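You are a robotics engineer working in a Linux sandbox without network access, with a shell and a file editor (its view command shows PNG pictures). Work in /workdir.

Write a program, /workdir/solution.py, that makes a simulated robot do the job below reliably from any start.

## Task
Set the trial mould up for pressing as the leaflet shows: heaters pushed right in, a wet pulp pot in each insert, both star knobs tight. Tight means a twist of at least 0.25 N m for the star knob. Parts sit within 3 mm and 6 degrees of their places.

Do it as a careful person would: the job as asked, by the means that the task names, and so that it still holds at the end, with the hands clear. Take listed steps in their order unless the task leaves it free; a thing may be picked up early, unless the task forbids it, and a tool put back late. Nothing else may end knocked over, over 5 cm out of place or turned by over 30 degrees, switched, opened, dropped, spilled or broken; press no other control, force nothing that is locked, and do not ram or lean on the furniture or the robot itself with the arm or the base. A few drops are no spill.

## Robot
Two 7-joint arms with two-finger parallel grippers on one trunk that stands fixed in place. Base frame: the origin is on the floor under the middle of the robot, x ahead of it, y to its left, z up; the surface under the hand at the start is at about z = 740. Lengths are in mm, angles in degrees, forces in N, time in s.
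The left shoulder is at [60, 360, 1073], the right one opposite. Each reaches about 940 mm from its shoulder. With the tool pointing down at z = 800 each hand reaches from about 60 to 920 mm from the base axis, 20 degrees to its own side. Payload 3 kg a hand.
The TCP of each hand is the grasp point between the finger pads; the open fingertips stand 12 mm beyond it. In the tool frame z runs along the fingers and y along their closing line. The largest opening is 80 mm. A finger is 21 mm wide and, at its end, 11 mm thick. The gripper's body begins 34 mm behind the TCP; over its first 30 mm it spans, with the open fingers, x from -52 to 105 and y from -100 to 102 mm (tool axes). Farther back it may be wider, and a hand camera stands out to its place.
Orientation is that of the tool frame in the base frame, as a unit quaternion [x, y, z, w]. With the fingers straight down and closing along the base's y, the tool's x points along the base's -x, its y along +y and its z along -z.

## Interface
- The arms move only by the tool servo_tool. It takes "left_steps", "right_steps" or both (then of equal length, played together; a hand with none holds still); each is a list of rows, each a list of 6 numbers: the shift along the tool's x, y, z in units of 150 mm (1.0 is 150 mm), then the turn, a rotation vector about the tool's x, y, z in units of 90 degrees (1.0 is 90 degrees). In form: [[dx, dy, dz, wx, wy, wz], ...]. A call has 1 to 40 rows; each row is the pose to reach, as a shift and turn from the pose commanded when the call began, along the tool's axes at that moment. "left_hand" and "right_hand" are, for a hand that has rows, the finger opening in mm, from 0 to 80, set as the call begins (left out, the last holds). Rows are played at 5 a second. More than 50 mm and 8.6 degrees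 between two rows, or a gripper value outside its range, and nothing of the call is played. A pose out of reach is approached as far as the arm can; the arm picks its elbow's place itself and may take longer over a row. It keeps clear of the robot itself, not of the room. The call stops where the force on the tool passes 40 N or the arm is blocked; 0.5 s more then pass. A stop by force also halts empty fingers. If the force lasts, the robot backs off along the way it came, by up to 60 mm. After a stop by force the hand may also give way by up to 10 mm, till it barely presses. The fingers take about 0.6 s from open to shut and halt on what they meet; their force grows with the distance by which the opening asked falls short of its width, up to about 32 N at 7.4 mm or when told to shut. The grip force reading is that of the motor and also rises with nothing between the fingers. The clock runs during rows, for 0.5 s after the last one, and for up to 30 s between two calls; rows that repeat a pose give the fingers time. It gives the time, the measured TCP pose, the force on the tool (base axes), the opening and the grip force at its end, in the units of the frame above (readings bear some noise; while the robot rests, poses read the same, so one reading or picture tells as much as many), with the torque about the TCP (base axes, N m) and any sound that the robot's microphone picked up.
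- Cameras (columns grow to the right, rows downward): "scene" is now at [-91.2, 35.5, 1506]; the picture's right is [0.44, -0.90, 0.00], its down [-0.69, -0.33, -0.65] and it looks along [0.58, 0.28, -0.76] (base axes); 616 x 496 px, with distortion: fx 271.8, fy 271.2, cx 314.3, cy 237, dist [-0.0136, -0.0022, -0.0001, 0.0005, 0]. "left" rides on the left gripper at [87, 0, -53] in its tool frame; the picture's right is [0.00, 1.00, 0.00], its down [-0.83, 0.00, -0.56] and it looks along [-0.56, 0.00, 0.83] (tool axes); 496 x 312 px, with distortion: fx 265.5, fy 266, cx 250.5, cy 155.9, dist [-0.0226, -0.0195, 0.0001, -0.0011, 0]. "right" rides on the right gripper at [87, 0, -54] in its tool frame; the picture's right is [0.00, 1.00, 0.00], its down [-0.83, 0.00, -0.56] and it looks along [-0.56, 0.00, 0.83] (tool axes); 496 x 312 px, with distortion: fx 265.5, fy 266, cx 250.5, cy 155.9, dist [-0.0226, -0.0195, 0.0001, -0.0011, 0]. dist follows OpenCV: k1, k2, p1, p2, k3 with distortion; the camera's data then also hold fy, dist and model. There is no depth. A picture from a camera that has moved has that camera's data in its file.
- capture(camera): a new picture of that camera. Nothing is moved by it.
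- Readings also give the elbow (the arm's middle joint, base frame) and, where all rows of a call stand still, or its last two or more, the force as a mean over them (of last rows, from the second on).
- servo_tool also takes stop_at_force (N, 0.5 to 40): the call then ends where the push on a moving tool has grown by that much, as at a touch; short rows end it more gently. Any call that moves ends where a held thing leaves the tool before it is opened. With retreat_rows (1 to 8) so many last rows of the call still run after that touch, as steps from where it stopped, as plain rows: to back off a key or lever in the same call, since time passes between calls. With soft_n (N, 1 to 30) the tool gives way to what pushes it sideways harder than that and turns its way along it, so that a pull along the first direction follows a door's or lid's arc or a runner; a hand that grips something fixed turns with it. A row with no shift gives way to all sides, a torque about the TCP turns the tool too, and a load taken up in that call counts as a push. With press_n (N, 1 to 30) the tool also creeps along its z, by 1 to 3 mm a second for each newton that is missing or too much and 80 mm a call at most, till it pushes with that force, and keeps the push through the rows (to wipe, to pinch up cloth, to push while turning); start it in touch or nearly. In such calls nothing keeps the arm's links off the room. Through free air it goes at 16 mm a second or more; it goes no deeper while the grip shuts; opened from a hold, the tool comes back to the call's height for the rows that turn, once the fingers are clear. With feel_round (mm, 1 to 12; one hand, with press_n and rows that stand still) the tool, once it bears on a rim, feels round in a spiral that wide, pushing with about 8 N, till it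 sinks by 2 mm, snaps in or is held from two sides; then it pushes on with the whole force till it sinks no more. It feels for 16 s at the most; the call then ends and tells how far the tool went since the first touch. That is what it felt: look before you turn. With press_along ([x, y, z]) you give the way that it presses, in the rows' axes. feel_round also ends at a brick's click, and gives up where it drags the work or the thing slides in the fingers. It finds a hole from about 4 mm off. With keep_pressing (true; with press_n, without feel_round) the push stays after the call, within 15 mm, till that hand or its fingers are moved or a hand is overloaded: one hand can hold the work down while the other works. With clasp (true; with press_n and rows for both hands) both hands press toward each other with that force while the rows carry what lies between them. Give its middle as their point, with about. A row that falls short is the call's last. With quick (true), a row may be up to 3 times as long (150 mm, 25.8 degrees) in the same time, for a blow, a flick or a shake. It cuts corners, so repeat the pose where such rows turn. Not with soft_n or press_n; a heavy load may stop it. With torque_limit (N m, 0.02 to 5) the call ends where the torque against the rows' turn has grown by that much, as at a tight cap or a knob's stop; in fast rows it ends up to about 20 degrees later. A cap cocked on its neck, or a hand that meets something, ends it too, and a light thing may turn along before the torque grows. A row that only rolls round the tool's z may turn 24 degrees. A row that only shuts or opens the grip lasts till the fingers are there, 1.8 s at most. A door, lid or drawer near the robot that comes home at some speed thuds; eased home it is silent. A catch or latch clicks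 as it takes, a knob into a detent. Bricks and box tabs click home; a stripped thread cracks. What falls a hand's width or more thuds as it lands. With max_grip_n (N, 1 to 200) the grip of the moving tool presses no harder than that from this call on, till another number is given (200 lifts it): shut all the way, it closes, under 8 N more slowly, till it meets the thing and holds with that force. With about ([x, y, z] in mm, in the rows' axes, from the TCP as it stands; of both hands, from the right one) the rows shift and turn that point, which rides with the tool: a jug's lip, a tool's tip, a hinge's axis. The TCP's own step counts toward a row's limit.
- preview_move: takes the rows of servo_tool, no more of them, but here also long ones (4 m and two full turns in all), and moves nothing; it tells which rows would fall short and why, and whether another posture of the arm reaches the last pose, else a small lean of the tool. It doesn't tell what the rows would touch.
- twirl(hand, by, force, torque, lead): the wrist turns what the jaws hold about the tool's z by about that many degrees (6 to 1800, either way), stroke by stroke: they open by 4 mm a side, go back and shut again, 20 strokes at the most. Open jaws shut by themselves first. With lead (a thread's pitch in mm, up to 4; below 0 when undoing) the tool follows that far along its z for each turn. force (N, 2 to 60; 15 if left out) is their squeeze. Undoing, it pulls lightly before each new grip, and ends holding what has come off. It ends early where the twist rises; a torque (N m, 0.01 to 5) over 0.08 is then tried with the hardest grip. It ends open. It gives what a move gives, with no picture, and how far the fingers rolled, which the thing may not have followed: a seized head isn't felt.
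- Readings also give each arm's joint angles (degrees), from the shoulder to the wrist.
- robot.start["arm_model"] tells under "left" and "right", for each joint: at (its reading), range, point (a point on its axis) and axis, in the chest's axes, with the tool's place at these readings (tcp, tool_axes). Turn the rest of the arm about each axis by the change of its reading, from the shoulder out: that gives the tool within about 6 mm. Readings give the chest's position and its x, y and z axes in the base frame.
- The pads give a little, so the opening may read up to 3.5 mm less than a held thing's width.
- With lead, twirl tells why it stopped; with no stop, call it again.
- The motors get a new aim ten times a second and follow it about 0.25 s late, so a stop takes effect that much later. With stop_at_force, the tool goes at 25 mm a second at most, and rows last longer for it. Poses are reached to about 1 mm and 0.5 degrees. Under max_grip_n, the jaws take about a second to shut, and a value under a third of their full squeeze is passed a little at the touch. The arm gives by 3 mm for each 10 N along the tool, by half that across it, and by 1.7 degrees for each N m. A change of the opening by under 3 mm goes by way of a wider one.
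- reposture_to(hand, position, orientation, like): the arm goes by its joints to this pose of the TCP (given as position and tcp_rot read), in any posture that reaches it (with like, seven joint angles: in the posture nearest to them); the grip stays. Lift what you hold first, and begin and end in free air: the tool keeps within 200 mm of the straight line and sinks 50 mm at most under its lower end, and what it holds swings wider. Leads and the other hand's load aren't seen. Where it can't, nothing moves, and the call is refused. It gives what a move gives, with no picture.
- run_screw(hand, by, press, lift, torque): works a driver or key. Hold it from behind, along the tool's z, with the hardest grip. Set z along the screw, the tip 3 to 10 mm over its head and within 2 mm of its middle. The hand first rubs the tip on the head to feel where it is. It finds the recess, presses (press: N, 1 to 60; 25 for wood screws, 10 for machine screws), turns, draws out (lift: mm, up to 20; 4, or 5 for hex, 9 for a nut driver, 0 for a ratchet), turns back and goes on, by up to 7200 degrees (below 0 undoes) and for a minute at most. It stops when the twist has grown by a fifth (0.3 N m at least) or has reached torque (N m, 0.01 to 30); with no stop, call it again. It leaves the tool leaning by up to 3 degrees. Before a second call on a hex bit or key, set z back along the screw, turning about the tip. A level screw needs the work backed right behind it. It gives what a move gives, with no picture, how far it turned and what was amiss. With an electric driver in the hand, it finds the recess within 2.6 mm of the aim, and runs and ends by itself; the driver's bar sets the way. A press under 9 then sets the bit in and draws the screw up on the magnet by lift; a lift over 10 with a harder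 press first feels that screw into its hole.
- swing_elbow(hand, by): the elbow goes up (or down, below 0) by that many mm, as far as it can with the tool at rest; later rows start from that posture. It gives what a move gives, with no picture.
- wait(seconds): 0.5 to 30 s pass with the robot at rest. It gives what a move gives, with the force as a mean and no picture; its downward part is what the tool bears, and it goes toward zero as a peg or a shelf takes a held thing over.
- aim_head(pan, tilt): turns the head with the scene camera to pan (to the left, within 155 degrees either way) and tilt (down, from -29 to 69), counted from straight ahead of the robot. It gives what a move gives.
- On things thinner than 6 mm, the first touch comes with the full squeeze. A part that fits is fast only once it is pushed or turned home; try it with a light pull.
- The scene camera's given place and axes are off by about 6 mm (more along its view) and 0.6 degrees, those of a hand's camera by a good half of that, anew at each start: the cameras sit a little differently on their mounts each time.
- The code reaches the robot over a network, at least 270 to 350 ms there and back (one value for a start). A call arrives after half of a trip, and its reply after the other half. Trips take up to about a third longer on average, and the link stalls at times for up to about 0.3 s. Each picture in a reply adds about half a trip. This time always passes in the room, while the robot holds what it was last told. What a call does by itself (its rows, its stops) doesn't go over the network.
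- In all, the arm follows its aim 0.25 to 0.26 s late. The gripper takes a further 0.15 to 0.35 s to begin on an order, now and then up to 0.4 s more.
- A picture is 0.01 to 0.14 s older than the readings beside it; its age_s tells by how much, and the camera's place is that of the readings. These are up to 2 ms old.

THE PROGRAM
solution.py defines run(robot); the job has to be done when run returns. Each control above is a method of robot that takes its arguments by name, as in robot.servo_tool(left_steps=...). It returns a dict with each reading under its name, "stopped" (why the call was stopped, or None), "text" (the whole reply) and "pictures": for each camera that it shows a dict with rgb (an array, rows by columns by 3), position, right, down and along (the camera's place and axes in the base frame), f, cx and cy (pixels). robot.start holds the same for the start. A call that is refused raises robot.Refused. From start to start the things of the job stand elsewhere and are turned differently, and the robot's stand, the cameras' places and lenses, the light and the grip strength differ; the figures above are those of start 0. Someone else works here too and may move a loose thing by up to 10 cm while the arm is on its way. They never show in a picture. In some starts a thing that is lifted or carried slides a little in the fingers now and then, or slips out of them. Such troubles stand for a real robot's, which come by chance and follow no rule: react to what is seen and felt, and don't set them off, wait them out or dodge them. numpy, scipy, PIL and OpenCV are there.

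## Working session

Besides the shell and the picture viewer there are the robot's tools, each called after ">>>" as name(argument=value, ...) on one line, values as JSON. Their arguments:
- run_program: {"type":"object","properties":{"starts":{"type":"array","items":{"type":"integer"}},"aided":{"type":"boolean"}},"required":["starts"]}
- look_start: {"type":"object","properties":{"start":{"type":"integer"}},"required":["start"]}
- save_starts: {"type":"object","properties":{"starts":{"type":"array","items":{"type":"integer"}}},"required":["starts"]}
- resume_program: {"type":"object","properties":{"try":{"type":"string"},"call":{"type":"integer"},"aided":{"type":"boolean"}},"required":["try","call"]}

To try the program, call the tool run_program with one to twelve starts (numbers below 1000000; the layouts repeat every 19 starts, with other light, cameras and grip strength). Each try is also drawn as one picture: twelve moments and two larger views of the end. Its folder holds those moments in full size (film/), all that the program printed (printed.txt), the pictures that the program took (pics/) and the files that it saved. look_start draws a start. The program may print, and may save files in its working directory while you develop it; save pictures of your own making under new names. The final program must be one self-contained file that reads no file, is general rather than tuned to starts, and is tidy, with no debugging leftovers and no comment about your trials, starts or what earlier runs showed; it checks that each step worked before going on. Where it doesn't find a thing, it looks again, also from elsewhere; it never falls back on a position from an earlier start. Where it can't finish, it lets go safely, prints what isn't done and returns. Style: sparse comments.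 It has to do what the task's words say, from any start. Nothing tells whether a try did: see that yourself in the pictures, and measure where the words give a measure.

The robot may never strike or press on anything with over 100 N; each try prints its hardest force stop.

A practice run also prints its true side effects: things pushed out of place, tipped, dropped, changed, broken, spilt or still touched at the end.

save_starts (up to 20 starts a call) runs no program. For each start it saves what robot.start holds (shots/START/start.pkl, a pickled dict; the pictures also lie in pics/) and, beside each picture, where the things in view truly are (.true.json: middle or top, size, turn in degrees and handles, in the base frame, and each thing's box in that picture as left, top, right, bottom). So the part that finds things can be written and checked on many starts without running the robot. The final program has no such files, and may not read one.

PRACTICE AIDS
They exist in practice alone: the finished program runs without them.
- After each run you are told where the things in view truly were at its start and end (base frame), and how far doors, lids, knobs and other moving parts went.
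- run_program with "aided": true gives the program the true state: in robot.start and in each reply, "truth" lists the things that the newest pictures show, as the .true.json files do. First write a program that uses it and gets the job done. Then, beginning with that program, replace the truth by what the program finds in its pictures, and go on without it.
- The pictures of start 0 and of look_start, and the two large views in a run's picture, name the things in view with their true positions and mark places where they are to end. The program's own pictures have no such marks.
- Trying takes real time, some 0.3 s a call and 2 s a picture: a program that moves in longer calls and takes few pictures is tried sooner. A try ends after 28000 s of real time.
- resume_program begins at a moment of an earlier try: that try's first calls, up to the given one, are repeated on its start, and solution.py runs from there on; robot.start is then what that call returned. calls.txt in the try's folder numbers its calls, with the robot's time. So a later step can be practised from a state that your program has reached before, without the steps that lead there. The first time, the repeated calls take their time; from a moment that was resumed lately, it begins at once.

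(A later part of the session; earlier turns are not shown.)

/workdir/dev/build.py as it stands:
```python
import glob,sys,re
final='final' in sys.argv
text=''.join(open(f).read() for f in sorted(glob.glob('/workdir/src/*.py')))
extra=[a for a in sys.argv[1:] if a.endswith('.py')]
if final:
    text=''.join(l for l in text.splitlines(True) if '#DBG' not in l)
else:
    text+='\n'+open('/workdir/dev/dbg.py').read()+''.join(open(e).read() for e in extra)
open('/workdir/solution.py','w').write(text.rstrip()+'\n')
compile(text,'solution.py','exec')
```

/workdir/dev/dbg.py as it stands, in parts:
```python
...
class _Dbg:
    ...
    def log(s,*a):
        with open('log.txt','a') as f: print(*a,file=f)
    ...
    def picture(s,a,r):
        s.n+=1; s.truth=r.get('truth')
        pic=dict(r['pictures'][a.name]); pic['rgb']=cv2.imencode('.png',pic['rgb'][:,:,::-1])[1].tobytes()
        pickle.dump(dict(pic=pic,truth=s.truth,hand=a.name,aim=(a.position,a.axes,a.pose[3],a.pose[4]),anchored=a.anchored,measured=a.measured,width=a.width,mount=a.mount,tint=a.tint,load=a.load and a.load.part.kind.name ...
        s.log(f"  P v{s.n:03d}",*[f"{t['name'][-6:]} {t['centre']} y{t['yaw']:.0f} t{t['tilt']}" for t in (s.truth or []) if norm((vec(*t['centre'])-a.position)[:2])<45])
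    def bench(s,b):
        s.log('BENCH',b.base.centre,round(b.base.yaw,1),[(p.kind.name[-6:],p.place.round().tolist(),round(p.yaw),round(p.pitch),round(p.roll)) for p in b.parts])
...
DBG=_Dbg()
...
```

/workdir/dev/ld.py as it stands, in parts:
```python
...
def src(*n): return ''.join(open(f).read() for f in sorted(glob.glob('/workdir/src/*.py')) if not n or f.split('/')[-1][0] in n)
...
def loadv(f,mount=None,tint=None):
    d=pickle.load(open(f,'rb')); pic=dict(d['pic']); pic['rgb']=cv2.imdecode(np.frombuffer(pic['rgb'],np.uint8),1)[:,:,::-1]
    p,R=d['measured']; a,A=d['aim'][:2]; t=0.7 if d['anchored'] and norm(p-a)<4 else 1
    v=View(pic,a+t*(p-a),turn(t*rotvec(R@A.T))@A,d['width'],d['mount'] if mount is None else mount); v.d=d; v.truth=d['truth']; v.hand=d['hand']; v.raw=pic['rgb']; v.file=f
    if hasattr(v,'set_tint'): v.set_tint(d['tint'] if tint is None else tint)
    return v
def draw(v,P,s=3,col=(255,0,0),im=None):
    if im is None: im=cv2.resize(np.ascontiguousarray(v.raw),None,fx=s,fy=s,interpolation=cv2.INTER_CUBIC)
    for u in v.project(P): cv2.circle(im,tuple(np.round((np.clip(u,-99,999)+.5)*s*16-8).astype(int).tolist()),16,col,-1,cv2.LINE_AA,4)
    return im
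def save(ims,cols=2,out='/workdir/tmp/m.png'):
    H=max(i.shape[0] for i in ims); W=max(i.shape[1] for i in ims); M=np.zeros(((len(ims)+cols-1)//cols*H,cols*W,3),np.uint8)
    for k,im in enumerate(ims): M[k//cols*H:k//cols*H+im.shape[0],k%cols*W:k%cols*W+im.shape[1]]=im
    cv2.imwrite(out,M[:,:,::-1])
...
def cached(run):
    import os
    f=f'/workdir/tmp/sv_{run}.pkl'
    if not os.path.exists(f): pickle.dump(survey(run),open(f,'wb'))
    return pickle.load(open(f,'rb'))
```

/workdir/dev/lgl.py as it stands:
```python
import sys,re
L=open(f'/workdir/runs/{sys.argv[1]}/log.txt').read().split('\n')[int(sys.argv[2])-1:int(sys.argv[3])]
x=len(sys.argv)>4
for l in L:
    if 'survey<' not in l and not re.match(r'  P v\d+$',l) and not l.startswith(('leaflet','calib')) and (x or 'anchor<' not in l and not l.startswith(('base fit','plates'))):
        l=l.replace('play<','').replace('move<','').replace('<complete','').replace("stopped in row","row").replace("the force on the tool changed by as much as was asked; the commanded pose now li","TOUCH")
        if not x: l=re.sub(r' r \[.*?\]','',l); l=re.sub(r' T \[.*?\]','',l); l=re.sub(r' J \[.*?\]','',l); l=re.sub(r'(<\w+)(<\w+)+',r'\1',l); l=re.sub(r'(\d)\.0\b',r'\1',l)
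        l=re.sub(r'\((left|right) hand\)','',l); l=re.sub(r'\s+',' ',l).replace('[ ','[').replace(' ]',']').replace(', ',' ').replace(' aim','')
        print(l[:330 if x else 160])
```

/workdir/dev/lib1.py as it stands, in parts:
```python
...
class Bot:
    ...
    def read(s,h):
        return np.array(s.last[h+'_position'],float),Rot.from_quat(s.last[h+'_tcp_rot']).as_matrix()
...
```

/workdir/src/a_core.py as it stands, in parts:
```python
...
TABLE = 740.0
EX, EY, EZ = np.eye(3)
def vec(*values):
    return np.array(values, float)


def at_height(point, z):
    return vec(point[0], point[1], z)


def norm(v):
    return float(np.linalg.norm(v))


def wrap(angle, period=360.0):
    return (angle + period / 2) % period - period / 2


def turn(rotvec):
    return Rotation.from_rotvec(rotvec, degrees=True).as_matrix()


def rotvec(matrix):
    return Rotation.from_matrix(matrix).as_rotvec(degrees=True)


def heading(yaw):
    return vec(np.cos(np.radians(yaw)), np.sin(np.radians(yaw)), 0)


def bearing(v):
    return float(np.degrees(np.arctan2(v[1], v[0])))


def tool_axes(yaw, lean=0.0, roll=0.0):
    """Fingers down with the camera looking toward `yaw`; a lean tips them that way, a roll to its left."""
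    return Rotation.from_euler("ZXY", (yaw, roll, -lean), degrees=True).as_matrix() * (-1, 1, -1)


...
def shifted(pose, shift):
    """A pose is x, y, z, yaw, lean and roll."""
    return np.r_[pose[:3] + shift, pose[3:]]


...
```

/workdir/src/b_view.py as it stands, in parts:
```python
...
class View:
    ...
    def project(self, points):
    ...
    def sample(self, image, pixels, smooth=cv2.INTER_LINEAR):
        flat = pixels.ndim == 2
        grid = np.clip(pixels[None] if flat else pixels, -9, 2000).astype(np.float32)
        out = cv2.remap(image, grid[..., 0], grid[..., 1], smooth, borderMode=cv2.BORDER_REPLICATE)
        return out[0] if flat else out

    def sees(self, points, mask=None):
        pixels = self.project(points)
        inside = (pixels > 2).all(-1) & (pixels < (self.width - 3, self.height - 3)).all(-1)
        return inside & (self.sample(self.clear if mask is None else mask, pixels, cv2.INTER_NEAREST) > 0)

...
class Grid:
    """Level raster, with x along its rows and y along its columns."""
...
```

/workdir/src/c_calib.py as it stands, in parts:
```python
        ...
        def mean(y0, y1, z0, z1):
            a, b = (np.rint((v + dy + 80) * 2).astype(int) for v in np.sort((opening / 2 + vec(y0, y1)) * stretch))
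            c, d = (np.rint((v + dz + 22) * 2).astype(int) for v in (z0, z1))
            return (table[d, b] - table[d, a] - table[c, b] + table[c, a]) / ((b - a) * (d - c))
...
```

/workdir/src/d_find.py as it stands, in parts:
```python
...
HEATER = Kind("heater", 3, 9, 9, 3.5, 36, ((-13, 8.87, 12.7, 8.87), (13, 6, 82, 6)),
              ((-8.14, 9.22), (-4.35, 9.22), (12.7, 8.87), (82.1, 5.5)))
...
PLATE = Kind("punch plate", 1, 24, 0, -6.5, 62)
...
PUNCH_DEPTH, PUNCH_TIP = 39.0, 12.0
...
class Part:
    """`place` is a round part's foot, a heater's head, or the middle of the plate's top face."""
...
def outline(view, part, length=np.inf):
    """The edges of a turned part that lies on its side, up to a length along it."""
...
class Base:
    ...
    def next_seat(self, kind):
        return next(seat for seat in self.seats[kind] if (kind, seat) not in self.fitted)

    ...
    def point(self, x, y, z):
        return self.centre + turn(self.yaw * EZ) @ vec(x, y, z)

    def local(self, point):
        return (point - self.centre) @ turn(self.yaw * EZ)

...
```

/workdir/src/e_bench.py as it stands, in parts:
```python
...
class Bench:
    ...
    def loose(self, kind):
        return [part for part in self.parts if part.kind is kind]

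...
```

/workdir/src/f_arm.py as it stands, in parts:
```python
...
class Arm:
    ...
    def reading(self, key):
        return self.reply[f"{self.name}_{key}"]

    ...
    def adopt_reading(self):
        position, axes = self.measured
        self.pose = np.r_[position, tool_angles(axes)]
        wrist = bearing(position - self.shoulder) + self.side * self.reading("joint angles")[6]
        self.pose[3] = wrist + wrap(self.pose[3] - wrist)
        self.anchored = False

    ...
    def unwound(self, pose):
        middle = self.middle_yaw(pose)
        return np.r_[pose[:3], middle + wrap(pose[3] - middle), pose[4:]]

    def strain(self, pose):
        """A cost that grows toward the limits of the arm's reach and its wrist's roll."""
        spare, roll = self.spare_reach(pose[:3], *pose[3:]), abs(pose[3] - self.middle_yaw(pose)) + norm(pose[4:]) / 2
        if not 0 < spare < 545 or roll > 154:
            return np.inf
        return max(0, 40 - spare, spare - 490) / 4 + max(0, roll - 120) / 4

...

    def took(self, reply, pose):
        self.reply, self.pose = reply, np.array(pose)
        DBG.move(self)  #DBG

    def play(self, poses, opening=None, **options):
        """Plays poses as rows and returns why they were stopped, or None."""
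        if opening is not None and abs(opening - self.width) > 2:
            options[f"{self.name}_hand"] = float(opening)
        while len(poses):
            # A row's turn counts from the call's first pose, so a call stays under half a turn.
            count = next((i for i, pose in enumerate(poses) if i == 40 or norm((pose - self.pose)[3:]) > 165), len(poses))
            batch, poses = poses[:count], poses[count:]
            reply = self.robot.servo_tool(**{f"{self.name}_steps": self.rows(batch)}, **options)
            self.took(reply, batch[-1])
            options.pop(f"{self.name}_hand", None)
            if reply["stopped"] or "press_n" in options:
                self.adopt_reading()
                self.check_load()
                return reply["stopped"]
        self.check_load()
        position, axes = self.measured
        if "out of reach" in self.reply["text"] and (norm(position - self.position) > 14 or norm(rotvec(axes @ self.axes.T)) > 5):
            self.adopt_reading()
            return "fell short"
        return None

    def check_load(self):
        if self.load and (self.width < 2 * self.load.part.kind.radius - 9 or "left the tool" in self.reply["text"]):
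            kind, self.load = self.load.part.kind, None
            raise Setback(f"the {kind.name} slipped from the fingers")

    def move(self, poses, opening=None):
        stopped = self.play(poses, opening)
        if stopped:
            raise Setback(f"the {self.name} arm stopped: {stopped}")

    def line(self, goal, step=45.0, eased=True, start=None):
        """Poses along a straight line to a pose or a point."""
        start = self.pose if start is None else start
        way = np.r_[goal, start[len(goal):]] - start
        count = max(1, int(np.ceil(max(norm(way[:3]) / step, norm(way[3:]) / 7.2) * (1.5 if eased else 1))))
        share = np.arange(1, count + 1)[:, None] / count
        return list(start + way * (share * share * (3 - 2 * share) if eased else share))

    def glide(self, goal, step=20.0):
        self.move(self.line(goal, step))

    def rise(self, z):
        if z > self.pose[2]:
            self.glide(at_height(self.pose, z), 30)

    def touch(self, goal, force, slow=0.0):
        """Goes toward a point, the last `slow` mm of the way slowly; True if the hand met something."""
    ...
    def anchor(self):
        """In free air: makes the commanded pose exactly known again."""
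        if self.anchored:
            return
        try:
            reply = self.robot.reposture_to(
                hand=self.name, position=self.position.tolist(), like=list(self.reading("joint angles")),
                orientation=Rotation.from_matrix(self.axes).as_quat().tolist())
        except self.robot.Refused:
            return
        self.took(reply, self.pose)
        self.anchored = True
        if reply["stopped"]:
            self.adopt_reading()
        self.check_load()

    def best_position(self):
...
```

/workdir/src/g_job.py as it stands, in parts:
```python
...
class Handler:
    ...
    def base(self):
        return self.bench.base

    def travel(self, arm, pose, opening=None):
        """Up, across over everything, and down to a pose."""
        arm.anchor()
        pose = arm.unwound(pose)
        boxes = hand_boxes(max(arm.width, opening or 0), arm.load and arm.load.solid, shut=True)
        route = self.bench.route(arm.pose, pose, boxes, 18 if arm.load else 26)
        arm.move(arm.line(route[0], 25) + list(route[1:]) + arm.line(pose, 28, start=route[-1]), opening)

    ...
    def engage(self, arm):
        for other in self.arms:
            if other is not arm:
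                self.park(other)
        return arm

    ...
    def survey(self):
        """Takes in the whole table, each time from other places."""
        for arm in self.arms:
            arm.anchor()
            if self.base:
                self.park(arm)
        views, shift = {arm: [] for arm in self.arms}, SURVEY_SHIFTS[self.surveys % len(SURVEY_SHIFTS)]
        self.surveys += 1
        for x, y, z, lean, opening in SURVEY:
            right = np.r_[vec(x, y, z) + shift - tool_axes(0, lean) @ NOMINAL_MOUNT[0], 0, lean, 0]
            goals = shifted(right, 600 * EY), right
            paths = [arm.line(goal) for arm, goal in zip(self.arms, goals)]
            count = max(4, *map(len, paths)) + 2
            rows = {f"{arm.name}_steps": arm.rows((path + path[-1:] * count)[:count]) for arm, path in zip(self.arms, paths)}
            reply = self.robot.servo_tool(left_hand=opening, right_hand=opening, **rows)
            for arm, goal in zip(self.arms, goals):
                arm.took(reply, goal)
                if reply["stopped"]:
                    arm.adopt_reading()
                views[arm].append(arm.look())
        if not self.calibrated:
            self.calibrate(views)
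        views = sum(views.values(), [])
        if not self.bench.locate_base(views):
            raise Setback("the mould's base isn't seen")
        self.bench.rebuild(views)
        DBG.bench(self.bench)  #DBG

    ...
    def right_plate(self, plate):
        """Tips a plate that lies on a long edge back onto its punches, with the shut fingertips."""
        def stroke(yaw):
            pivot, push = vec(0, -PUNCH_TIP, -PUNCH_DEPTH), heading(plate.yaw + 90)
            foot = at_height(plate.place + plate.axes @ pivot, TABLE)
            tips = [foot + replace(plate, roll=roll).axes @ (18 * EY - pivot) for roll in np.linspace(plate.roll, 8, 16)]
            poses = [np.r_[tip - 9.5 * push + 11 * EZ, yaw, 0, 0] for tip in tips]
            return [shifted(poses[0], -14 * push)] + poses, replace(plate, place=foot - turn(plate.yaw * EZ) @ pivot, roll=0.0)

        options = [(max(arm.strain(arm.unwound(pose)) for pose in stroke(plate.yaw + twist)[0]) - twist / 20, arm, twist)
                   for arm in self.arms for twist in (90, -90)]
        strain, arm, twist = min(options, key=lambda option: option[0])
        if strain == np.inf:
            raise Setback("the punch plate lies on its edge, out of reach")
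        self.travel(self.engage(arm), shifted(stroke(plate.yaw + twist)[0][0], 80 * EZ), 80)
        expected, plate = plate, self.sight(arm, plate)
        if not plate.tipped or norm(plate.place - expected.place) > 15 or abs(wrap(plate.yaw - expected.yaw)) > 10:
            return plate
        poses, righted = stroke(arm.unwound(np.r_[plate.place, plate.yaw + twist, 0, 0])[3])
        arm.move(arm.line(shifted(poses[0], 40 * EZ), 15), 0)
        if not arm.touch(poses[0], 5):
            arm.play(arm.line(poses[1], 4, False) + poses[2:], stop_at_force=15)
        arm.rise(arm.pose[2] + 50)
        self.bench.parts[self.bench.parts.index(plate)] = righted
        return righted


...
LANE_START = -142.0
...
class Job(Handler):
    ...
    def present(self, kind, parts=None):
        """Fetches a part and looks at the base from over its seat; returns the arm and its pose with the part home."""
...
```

```bash
cd /workdir && cat > tmp/h2.py <<'E'
exec(open('/workdir/dev/ld.py').read()); exec(src())
ims=[]
for r,n in [('024_start32',76),('024_start32',98),('024_start35',15),('024_start20',23),('023_start37',40),('023_start32',64)]:
    v=loadv(f'runs/{r}/v{n:03d}.pkl')
    t=[t for t in v.truth if t['name']=='cartridge heater' and norm(vec(*t['centre'])-v.tcp)<55][0]
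    h=Part(HEATER,vec(0,0,0),t['yaw']+90,90-t['tilt']); h.place=vec(*t['centre'])-35*h.axis
    P,T=outline(v,h,13)
    im=draw(v,P,5)
    ims.append(im[1000:1560,950:1550])
save(ims,3)
E
python3 tmp/h2.py
```

```text
(no output)
```

View /workdir/tmp/m.png

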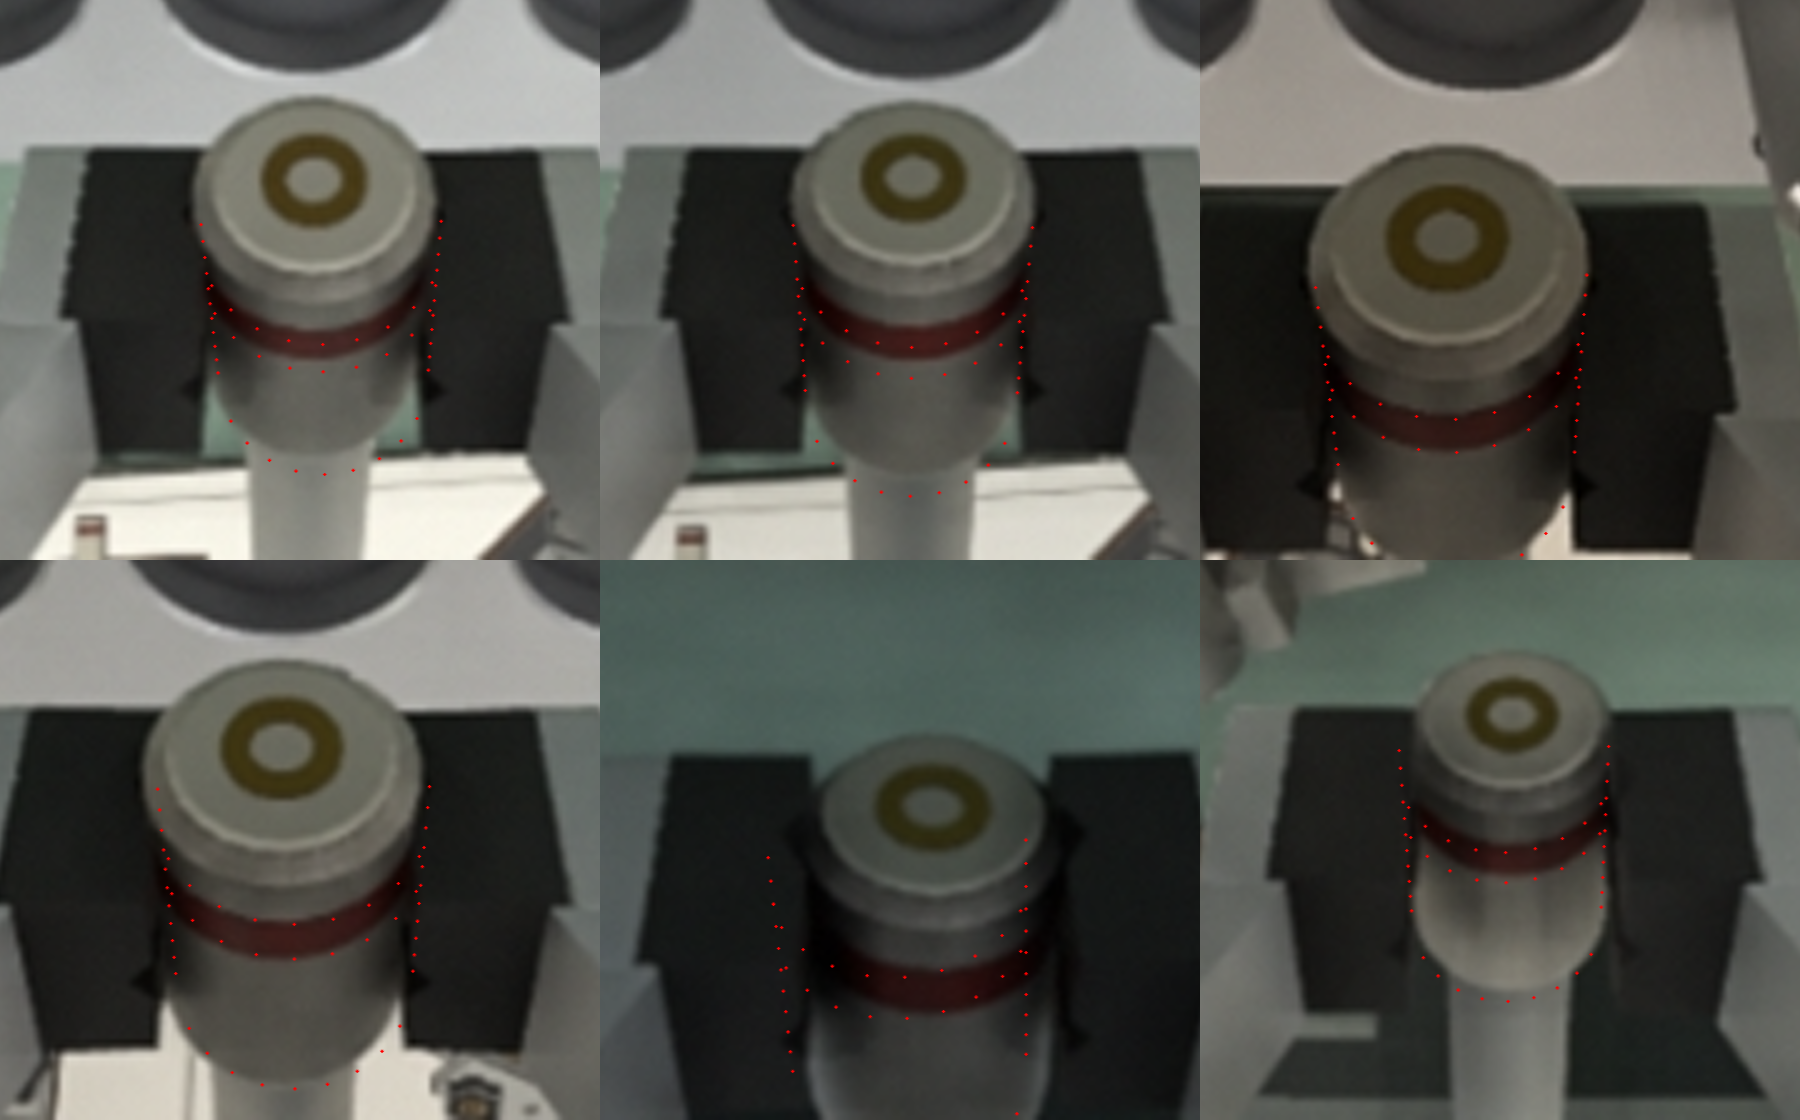

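```bash
cd /workdir && cat tmp/smoke.py; ls tmp/sv_* | tr '\n' ' '; python3 - <<'E'
import glob,collections
L=collections.defaultdict(list)
for d in sorted(glob.glob('runs/02[0-4]_*')+glob.glob('runs/01[6-9]_*')):
    if len(glob.glob(d+'/v*.pkl'))>=12: L[int(d.split('start')[1])%19].append(d[5:])
for k in range(19): print(k,L[k])
E
```

```text
import sys
exec(open('/workdir/dev/ld.py').read()); exec(src())
class R:
    class Refused(Exception): pass
    start={'left_position':[392,650,980],'left_tcp_rot':[0,1,0,0],'left_joint angles':[0]*7,'left_gripper_width':80,'right_position':[400,-500,980],'right_tcp_rot':[0,1,0,0],'right_joint angles':[0]*7,'right_gripper_width':80}
np.set_printoptions(precision=0,suppress=True,linewidth=200)
for run in sys.argv[1:]:
    V,T=survey(run)
    j=Job(R); t=time.time()
    j.bench.locate_base(V); j.bench.rebuild(V)
    print(run,'rebuild',round(time.time()-t,1),j.base.centre,len(j.bench.parts))
    for y in POCKETS:
        x, across, _ = (j.base.local(j.bench.clutter) - y * EY).T
        print(' jut',y,len(across[(x > LANE_START - 14) & (x < -88) & (abs(across) < 25)]),end='')
    print()
    for p in j.bench.parts:
        t=time.time(); c,arm,g=j.best_grasp([p])
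        if c>12 or p.kind is PLATE:
            print('  ',p.kind.name,p.place,round(p.yaw),round(p.pitch,1),round(p.roll,1),'cost',round(c),arm and arm.name,g and g.pose,g and g.level,round(time.time()-t,2))
        if g and c>=60 and not p.tipped:
            arm.load=g; keep=arm.pose; arm.pose=g.pose; j.bench.parts.remove(p); t=time.time()
            pose,q=j.resting_place(arm); print('      rest',pose,q.place,round(q.yaw),round(j.best_grasp([q])[0]),round(time.time()-t,1))
            j.bench.parts.insert(0,p); arm.load=None; arm.pose=keep
tmp/sv_020_start19.pkl tmp/sv_020_start20.pkl tmp/sv_020_start21.pkl tmp/sv_020_start22.pkl tmp/sv_020_start23.pkl tmp/sv_020_start24.pkl tmp/sv_020_start25.pkl tmp/sv_020_start26.pkl tmp/sv_020_start27.pkl tmp/sv_020_start28.pkl tmp/sv_023_start32.pkl tmp/sv_023_start35.pkl tmp/sv_023_start36.pkl 0 ['020_start19', '021_start19', '022_start19']
1 ['020_start20', '024_start20']
2 ['020_start21', '021_start21', '022_start21']
3 ['020_start22', '021_start22']
4 ['020_start23']
5 ['020_start24']
6 ['020_start25']
7 ['020_start26']
8 ['020_start27', '021_start27', '022_start27']
9 ['020_start28']
10 ['023_start29']
11 ['023_start30']
12 ['023_start31']
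13 ['023_start32', '024_start32']
14 ['023_start33']
15 []
16 ['023_start35', '024_start35']
17 ['023_start36']
18 ['023_start37']
```

```bash
cd /workdir && cat > tmp/p1.py <<'E'
exec(open('/workdir/dev/ld.py').read()); exec(src())
runs=['020_start%d'%k for k in range(19,29)]+['023_start%d'%k for k in (29,30,31,32,33,35,36,37)]
ims=[]
for r in runs:
    V,T=cached(r)
    t=[t for t in T if 'punch plate'==t['name']][0]; c=vec(*t['centre'])
    g=Grid(at_height(c,760),(110,170),0.8).points[::-1,::-1]
    best=max(V,key=lambda v: v.sees(g[::8,::8]).mean()-0.002*norm((v.eye-c)[:2]))
    im=best.sample(np.ascontiguousarray(best.raw),best.project(g)).copy()
    cv2.putText(im,f"L{int(r[9:])%19} {c[:2]} t{t['tilt']}",(3,14),0,0.5,(255,255,0),1)
    ims.append(im)
save(ims,4)
E
python3 tmp/p1.py
```

```text
(no output)
```

View /workdir/tmp/m.png

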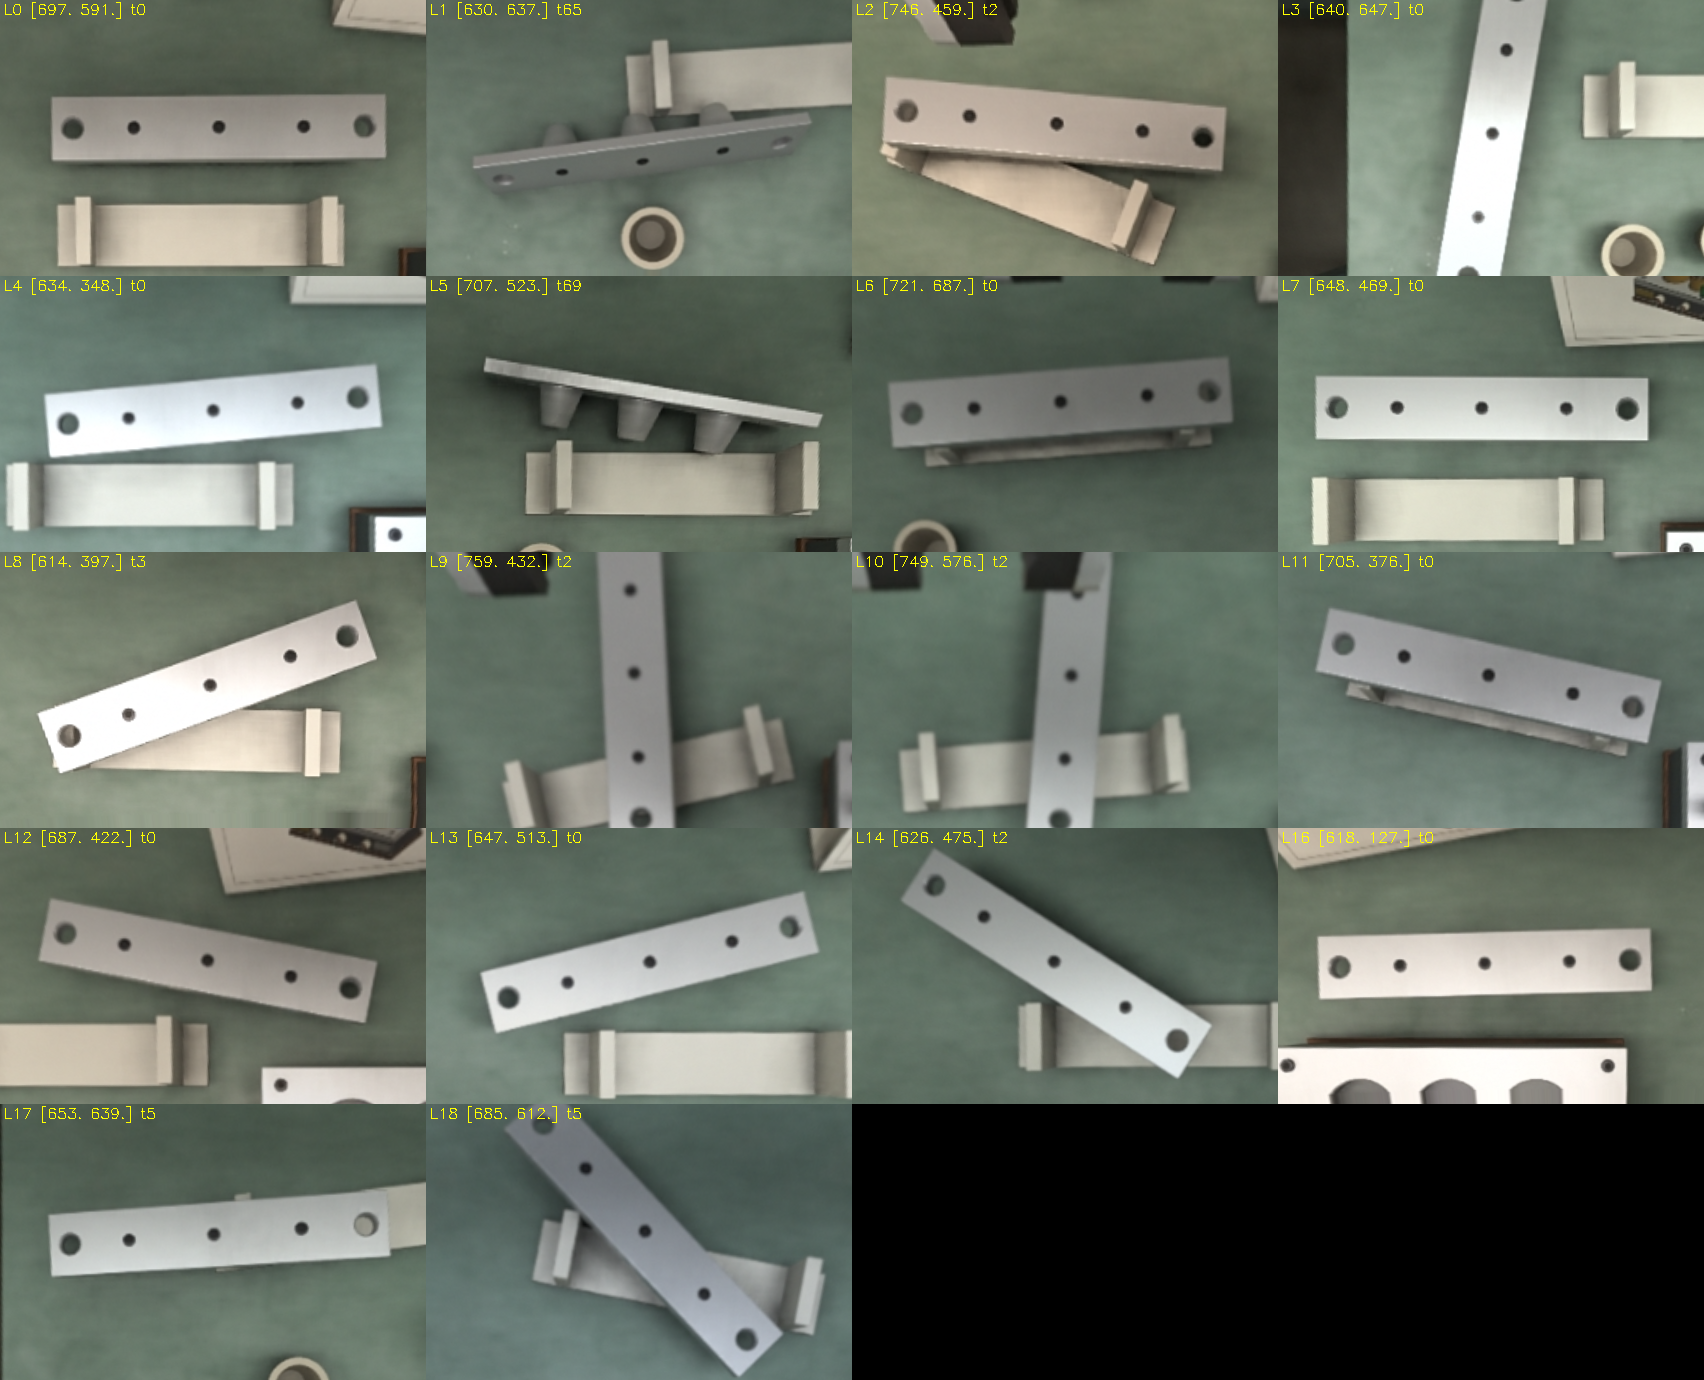

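```bash
cd /workdir && cp -r src old/src_024 && python3 - <<'E'
import re
def sub(f,a,b):
    s=open(f).read(); assert s.count(a)==1,(f,a,s.count(a)); open(f,'w').write(s.replace(a,b))
f='src/f_arm.py'
sub(f,'''    def took(self, reply, pose):
        self.reply, self.pose = reply, np.array(pose)
        DBG.move(self)  #DBG
''','''    def took(self, reply, pose):
        """Notes a move's reply; returns why the move didn't end at its pose, or None."""
        self.reply, self.pose = reply, np.array(pose)
        DBG.move(self)  #DBG
        position, axes = self.measured
        short = norm(position - self.position) > 9 or norm(rotvec(axes @ self.axes.T)) > 5
        if reply["stopped"] or short or "out of reach" in reply["text"]:
            self.adopt_reading()
        self.check_load()
        return reply["stopped"] or ("it fell short" if short else None)
''')
sub(f,'''            self.took(reply, batch[-1])
            options.pop(f"{self.name}_hand", None)
            if reply["stopped"] or "press_n" in options:
                self.adopt_reading()
                self.check_load()
                return reply["stopped"]
        self.check_load()
        position, axes = self.measured
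        if "out of reach" in self.reply["text"] and (norm(position - self.position) > 14 or norm(rotvec(axes @ self.axes.T)) > 5):
            self.adopt_reading()
            return "fell short"
        return None
''','''            stopped = self.took(reply, batch[-1])
            options.pop(f"{self.name}_hand", None)
            if "press_n" in options or "soft_n" in options:
                self.adopt_reading()
            if stopped:
                return stopped
        return None
''')
sub(f,'''        """In free air: makes the commanded pose exactly known again."""
        if self.anchored:
            return
        try:
            reply = self.robot.reposture_to(
                hand=self.name, position=self.position.tolist(), like=list(self.reading("joint angles")),
                orientation=Rotation.from_matrix(self.axes).as_quat().tolist())
        except self.robot.Refused:
            return
        self.took(reply, self.pose)
        self.anchored = True
        if reply["stopped"]:
            self.adopt_reading()
        self.check_load()
''','''        """Makes the commanded pose exactly known again; high up, also brings a drifted elbow back."""
        joints, outward = vec(*self.reading("joint angles")), bearing(self.position - self.shoulder)
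        if self.pose[2] > 885 and abs(joints[2]) > 20:
            upright = vec(-self.side * outward, joints[1] * np.cos(np.radians(joints[2])), 0, joints[3], 0, joints[5],
                          self.side * (self.pose[3] - outward))
            joints += (upright - joints) * min(1, 40 / abs(joints[2]))
        elif self.anchored:
            return
        try:
            reply = self.robot.reposture_to(hand=self.name, position=self.position.tolist(), like=joints.tolist(),
                                            orientation=Rotation.from_matrix(self.axes).as_quat().tolist())
        except self.robot.Refused:
            return
        self.anchored = True
        self.took(reply, self.pose)
''')
f='src/g_job.py'
sub(f,'''                arm.took(reply, goal)
                if reply["stopped"]:
                    arm.adopt_reading()
''','''                arm.took(reply, goal)
''')
E
cat > dev/ex20.py <<'E'

def tr(job,arm,name):
    r=job.robot.capture(camera=arm.name); DBG.picture(arm,r)
    return [(t['centre'],t['yaw'],t['tilt']) for t in r['truth'] if t['name']==name and norm(vec(*t['centre'])-arm.position)<110]
def say(*a): DBG.log('SAY',*a)
def heater_test(job):
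    arm,home=job.present(HEATER); x=-63
    def at(head,dy=0,dz=0,lean=0):
        p=shifted(home,turn(job.base.yaw*EZ)@vec(head-x,dy,dz)); p[4]=lean; return p
    def loc(): return job.base.local(arm.position-home[:3]+job.base.point(*job.base.next_seat(HEATER)))
    job.travel(arm,at(LANE_START,dz=35))
    for dy,dz,lean in [(0,4,0),(3,-4,0),(0,0,-4),(0,-7,0),(0,0,3),(-3,0,-3),(0,0,0)]:
        arm.glide(at(LANE_START,dy,dz,lean),10); arm.anchor()
        say('TRIAL',dy,dz,lean,tr(job,arm,'cartridge heater'))
        arm.touch(at(-120,dy,dz,lean),4,slow=16); say('touch',loc())
        ahead=(heading(job.base.yaw)@arm.axes).tolist()
        if loc()[0]<-126:
            arm.play([arm.pose]*3,press_n=8,press_along=ahead,feel_round=8); say('felt',loc(),arm.pose[3:],arm.reply['text'][:400].replace('\n','|'),tr(job,arm,'cartridge heater'))
        if loc()[0]>-128:
            if loc()[0]<-80:
                arm.play(arm.line(arm.position+(-76-loc()[0])*heading(job.base.yaw),4.5,False),soft_n=3,stop_at_force=14); say('soft',loc(),arm.pose[3:],tr(job,arm,'cartridge heater'))
        arm.play(arm.line(arm.position+(LANE_START-loc()[0])*heading(job.base.yaw),4.5,False),soft_n=3); say('out',loc(),arm.pose[3:])
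def plate_test(job):
    plate=job.bench.loose(PLATE)[0]; arm=job.engage(job.arms[0])
    yaw=wrap(plate.yaw-90); lean=-40
    say('plate',plate.place,plate.yaw,plate.roll)
    for lean in (40,):
        pivot,push=vec(0,-PUNCH_TIP,-PUNCH_DEPTH),heading(plate.yaw+90)
        foot=at_height(plate.place+plate.axes@pivot,TABLE)
        ax=tool_axes(plate.yaw+90,-lean)
        def pose(roll):
            corner=foot+replace(plate,roll=roll).axes@(24*EY-pivot)
            return arm.unwound(np.r_[corner-ax@vec(-10,0,3),plate.yaw+90,-lean,0])
        p0=shifted(pose(plate.roll),-12*push)
        job.travel(arm,shifted(p0,40*EZ),0); say('above',tr(job,arm,'punch plate'),arm.strain(p0))
        arm.touch(p0,5)
        for roll in np.arange(plate.roll,0,-6):
            arm.play(arm.line(pose(roll),2,False),stop_at_force=12); say(round(roll),tr(job,arm,'punch plate'))
        arm.rise(arm.pose[2]+50); say('end',tr(job,arm,'punch plate'))
def run(robot):
    job=Job(robot); job.survey()
    p=job.bench.loose(PLATE)
    (plate_test if p and p[0].tipped else heater_test)(job)
E
python3 dev/build.py dev/ex20.py
```

```text
(no output)
```

>>> run_program(starts=[34,22], aided=true)

```text
start 34: the program ran to its end; ended at 88 s after 51 calls; force stops 0; side effects: none; picture: runs/027_start34/film.png
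truly, at the start (base frame, mm): cartridge heater middle [362.0, -31.0, 764.0], turned -82.0 degrees; cavity insert middle [387.0, 268.0, 760.0], turned -56.0 degrees; wet pulp pot middle [489.0, 377.0, 756.0], turned 51.0 degrees; cartridge heater middle [369.0, -89.0, 764.0], turned -82.0 degrees; cavity insert middle [372.0, 380.0, 760.0], turned -144.0 degrees; wet pulp pot middle [421.0, 472.0, 756.0], turned 160.0 degrees; cartridge heater middle [377.0, -146.0, 764.0], turned -82.0 degrees; cavity insert middle [511.0, 646.0, 760.0], turned 128.0 degrees; wet pulp pot middle [417.0, 585.0, 756.0], turned 10.0 degrees; heat sensor middle [660.0, 5.0, 759.0], turned 6.0 degrees; punch plate middle [642.0, 447.0, 758.0], turned -105.0 degrees; stop sleeve middle [709.0, -184.0, 758.0], turned -125.0 degrees; stop sleeve middle [580.0, -56.0, 758.0], turned -150.0 degrees; star knob middle [485.0, -220.0, 749.0], turned 162.0 degrees; star knob middle [551.0, -241.0, 749.0], turned 121.0 degrees; mould base middle [505.0, 150.0, 794.0], turned -90.0 degrees
truly, at the end (base frame, mm): cartridge heater middle [362.0, -31.0, 764.0], turned -82.0 degrees; cavity insert middle [387.0, 268.0, 760.0], turned -56.0 degrees; wet pulp pot middle [489.0, 377.0, 756.0], turned 51.0 degrees; cartridge heater middle [369.0, -89.0, 764.0], turned -82.0 degrees; cavity insert middle [372.0, 380.0, 760.0], turned -144.0 degrees; wet pulp pot middle [421.0, 472.0, 756.0], turned 160.0 degrees; cartridge heater middle [377.0, -146.0, 764.0], turned -82.0 degrees; cavity insert middle [511.0, 646.0, 760.0], turned 128.0 degrees; wet pulp pot middle [417.0, 585.0, 756.0], turned 10.0 degrees; heat sensor middle [660.0, 5.0, 759.0], turned 6.0 degrees; punch plate middle [610.0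, 456.0, 758.0], turned -90.0 degrees; stop sleeve middle [709.0, -184.0, 758.0], turned -125.0 degrees; stop sleeve middle [580.0, -56.0, 758.0], turned -150.0 degrees; star knob middle [485.0, -220.0, 749.0], turned 162.0 degrees; star knob middle [551.0, -241.0, 749.0], turned 121.0 degrees; white plate rest middle [568.0, 450.0, 758.0], turned -90.0 degrees

start 22: the program crashed; ended at 59 s after 28 calls; force stops 0; side effects: none; picture: runs/027_start22/film.png
truly, at the start (base frame, mm): cartridge heater middle [483.0, -67.0, 764.0], turned -78.0 degrees; cavity insert middle [481.0, 272.0, 760.0], turned -104.0 degrees; wet pulp pot middle [582.0, 384.0, 756.0], turned -113.0 degrees; cartridge heater middle [495.0, -124.0, 764.0], turned -78.0 degrees; cavity insert middle [446.0, 394.0, 760.0], turned -72.0 degrees; wet pulp pot middle [559.0, 462.0, 756.0], turned -91.0 degrees; cartridge heater middle [507.0, -180.0, 764.0], turned -78.0 degrees; cavity insert middle [421.0, 474.0, 760.0], turned -80.0 degrees; wet pulp pot middle [547.0, 538.0, 756.0], turned -68.0 degrees; heat sensor middle [743.0, -175.0, 759.0], turned 164.0 degrees; punch plate middle [640.0, 647.0, 760.0], turned -10.0 degrees; stop sleeve middle [519.0, 13.0, 758.0], turned -99.0 degrees; stop sleeve middle [393.0, -63.0, 758.0], turned -131.0 degrees; star knob middle [625.0, -294.0, 749.0], turned -106.0 degrees; star knob middle [671.0, -103.0, 749.0], turned -169.0 degrees; mould base middle [605.0, 150.0, 794.0], turned -90.0 degrees
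truly, at the end (base frame, mm): cartridge heater middle [483.0, -67.0, 764.0], turned -78.0 degrees; cavity insert middle [481.0, 272.0, 760.0], turned -104.0 degrees; wet pulp pot middle [582.0, 384.0, 756.0], turned -113.0 degrees; cartridge heater middle [495.0, -124.0, 764.0], turned -78.0 degrees; cavity insert middle [446.0, 394.0, 760.0], turned -72.0 degrees; wet pulp pot middle [559.0, 462.0, 756.0], turned -91.0 degrees; cartridge heater middle [500.0, -142.0, 764.0], turned 102.0 degrees; cavity insert middle [421.0, 474.0, 760.0], turned -80.0 degrees; wet pulp pot middle [547.0, 538.0, 756.0], turned -68.0 degrees; punch plate middle [640.0, 647.0, 760.0], turned -10.0 degrees; stop sleeve middle [519.0, 13.0, 758.0], turned -99.0 degrees; stop sleeve middle [393.0, -63.0, 758.0], turned -131.0 degrees; star knob middle [625.0, -294.0, 749.0], turned -106.0 degrees; star knob middle [671.0, -103.0, 749.0], turned -169.0 degrees; white heater cradle middle [498.0, -123.0, 752.0], turned -78.0 degrees; white sensor block middle [495.0, -260.0, 749.0], turned -90.0 degrees
Traceback (most recent call last):
  File "solution.py", line 1733, in run
    (plate_test if p and p[0].tipped else heater_test)(job)
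    ~~~~~~~~~~~~~~~~~~~~~~~~~~~~~~~~~~~~~~~~~~~~~~~~~~^^^^^
  File "solution.py", line 1697, in heater_test
    arm,home=job.present(HEATER); x=-63
             ~~~~~~~~~~~^^^^^^^^
  File "solution.py", line 1451, in present
    self.travel(arm, np.r_[at_height(self.seating(arm, arm.load), 900), self.work_yaw(arm, kind), 0, 0])
    ~~~~~~~~~~~^^^^^^^^^^^^^^^^^^^^^^^^^^^^^^^^^^^^^^^^^^^^^^^^^^^^^^^^^^^^^^^^^^^^^^^^^^^^^^^^^^^^^^^^^
  File "solution.py", line 1218, in travel
    arm.move(arm.line(route[0], 25) + list(route[1:]) + arm.line(pose, 28, start=route[-1]), opening)
    ~~~~~~~~^^^^^^^^^^^^^^^^^^^^^^^^^^^^^^^^^^^^^^^^^^^^^^^^^^^^^^^^^^^^^^^^^^^^^^^^^^^^^^^^^^^^^^^^^
  File "solution.py", line 1090, in move
    stopped = self.play(poses, opening)
  File "solution.py", line 1076, in play
    stopped = self.took(reply, batch[-1])
  File "solution.py", line 1064, in took
    self.check_load()
    ~~~~~~~~~~~~~~~^^
  File "solution.py", line 1087, in check_load
    raise Setback(f"the {kind.name} slipped from the fingers")
<run_path>.Setback: the heater slipped from the fingers
```

```bash
cd /workdir && python3 dev/lgl.py 027_start34 1 400 | grep -v "^ P v" | cut -c1-130; python3 dev/lgl.py 027_start22 1 400 | tail -12
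```

```text
 M 5.2 l survey [391.9 350. 977.2] 0 -34 0 d [0.1 -0.2 -0.1] F [-0.9 -0.4 -0.2] w 80.3 0.1 
 M 5.2 r survey [391.9 -250. 977.2] 0 -34 0 d [-0.2 -0.7 0.4] F [0.1 0.5 0.6] w 80.2 0.1 
 M 8.5 l survey [527.4 350. 985.9] 0 -24 0 d [-0.6 -2.4 -0.9] F [0 -0.1 -0.4] w 20.2 0.1 
 M 8.5 r survey [527.4 -250. 985.9] 0 -24 0 d [0.1 1.3 -1.3] F [0.3 -1 -0.6] w 20.2 0.1 
 M 11.8 l survey [651.1 350. 1027.1] 0 -14 0 d [0.9 -0.5 -1.7] F [-0.8 0.7 -0.3] w 80.2 0 
 M 11.8 r survey [651.1 -250. 1027.1] 0 -14 0 d [-0.6 -0.1 -1.4] F [0.5 0.1 -0.2] w 79.9 0 
 M 16.1 l survey [651.1 650. 1027.1] 0 -14 0 d [-0.1 -0.1 0.5] F [0 0.6 0.4] w 19.8 0.1 
 M 16.1 r survey [651.1 50. 1027.1] 0 -14 0 d [0.6 -0.5 -0.7] F [0.5 -1.1 -0.7] w 19.6 0.1 
 M 19.3 l survey [527.4 650. 985.9] 0 -24 0 d [-1.3 0.6 -0.5] F [0.4 -0.2 -0.2] w 79.9 0.1 
 M 19.3 r survey [527.4 50. 985.9] 0 -24 0 d [1.6 0.4 -0.4] F [0.7 0.3 0.3] w 80 0 
 M 22.6 l survey [391.9 650. 977.2] 0 -34 0 d [0. 1.4 -0.2] F [0.7 0.3 -1.3] w 19.5 0.1 
 M 22.6 r survey [391.9 50. 977.2] 0 -34 0 d [-0.7 0.4 0.3] F [-0.1 0.3 -0.2] w 19.7 0 
BENCH [504.77 150.21 0.] 0.1 [('heater' [327 -35 764] 9 0 0) ('heater' [335 -93 764] 10 0 0) ('heater' [342 -151 764] 10 0 0) ('se
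 M 49 r travel<park [400. -500. 980.] -0 0 0 d [0.8 -1.2 -0.5] F [-0.8 0.1 0.1] w 19.7 0.1 
SAY plate [658.52 442.69 764.89] 75.01492453319065 67.11861313958252
 M 55.2 l travel<plate_test [617.6 477.9 837.1] -160 -39 0 d [-1.5 0.9 -0.8] F [0.1 0 -0.7] w 0 33 
 M 57.2 l travel<plate_test [666.6 440.5 837.1] -195 -40 0 d [1.2 -0.5 2.3] F [0.5 -0.4 0.6] w 0 33.5 
SAY above [([642 447 758] -105 65)] inf
 M 60.5 l touch<plate_test [666.6 440.5 797.1] -195 -40 0 d [-1.9 1. 1.2] F [-0.4 0.6 0.4] w 0 33.2 
 M 62.7 l plate_test [655. 443.6 797.1] -195 -40 0 d [-0. -2.1 -0.1] F [-0.2 0.4 0.8] w 0 33.6 
SAY 67 [([641 447 758] -105 65)]
 M 64.6 l plate_test [650. 445. 799.1] -195 -40 0 d [2.1 0.5 0.] F [1.5 -0.1 0.7] w 0 33.2 
SAY 61 [([640 448 758] -105 65)]
 M 66.6 l plate_test [644.9 446.4 800.6] -195 -40 0 d [1. 0.4 1.] F [1.9 0.3 2.5] w 0 33.6 
SAY 55 [([635 449 758] -105 65)]
 M 68.5 l plate_test [639.6 447.8 801.5] -195 -40 0 d [0.6 -0.6 0.2] F [2.6 -0.6 2.1] w 0 33.2 
SAY 49 [([631 450 758] -105 65)]
 M 70.4 l plate_test [634.2 449.2 801.8] -195 -40 0 d [1.3 -0. 1.7] F [3.2 -1.7 2.6] w 0 33.1 
SAY 43 [([627 451 758] -102 65)]
 M 72.4 l plate_test [628.9 450.6 801.5] -195 -40 0 d [0.7 -0. -1.] F [2.6 0.6 2.6] w 0 33.8 
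SAY 37 [([619 454 758] -96 65)]
 M 74.3 l plate_test [623.6 452.1 800.7] -195 -40 0 d [1.1 -0.4 1.5] F [3.8 0.1 2.7] w 0 33.1 
SAY 31 [([615 455 758] -93 65)]
 M 76.2 l plate_test [618.4 453.5 799.3] -195 -40 0 d [3.5 -0.3 3.6] F [5.5 0.6 6.7] w 0 33.3 
SAY 25 [([610 456 758] -90 64)]
 M 78.5 l plate_test [613.3 454.8 797.4] -195 -40 0 d [3.7 -1.7 6.2] F [3.3 1.2 1.8] w 0 33 ['row 3 : TOUCH']
SAY 19 [([610 456 758] -90 61)]
 M 80.7 l plate_test [608.5 456.1 794.9] -195 -40 0 d [7.4 -2.5 9.6] F [2.8 -0.5 2.9] w 0 33.4 ['row 4 : TOUCH']
SAY 13 [([609 456 759] -90 60)]
 M 82.8 l plate_test [604. 457.3 791.9] -195 -40 0 d [13.1 -3.8 11.2] F [3.8 -1 1.8] w 0 32.9 ['row 4 : TOUCH']
SAY 7 [([609 456 758] -90 61)]
 M 85 l plate_test [599.8 458.4 788.4] -195 -40 0 d [17.3 -4.9 14.6] F [3.2 0.3 3.3] w 0 33.1 ['row 4 : TOUCH']
SAY 1 [([609 456 758] -90 62)]
 M 86.9 l glide<rise [617.1 453.5 853.] -195 -40 0 d [-0.4 -0.2 -0.8] F [0 0 -0.5] w 0 33.3 
SAY end [([610 456 758] -90 65)]

grasp right heater [472.77 -187.93 767.5 13.72 -0. 0.] 0 7
 M 44.1 l travel<park [392. 650. 980.] -0 0 0 d [-0.4 1.6 0.1] F [-0.1 0.8 -0.4] w 20.2 0 
 M 47.8 r travel<pick [472.8 -187.9 815.5] 14 -0 0 d [-1.4 -2.2 -1.4] F [0.5 0.1 0.9] w 36.2 0.1 
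 P v013 heater [507 -180 764] y-78 t90
sight heater [474.39 -187.45 761.84] [1.62 0.47 -2.16] 0.64 [12.12 -0.71 0.]
grasp right heater [474.39 -187.45 765.34 12.12 -0. 0.] 0 13
 M 50.6 r glide<pick [474.4 -187.5 803.7] 12 0 0 d [-1.2 0.1 -0.3] F [-0.1 -0.8 0.4] w 36.2 0 
 M 53.4 r touch<pick [474.4 -187.5 765.3] 12 0 0 d [-0.2 -0.5 -1.9] F [-0.1 0.7 0.3] w 36.2 0.1 
 M 55.4 r grip<pick [474.4 -187.5 765.3] 12 0 0 d [-0.4 -0.7 -2.1] F [-0.3 -0.6 0.3] w 17.1 33.8 
 P v014 heater [507 -180 764] y-77 t90
 M 58.8 r travel<present [541.3 86.6 900.] 0 0 0 d [-47.3 -191.3 -88.7] F [0.5 1.4 0.5] w 0 23.7 ['row 10 : the held thing left the tool; the commanded pose is 
```

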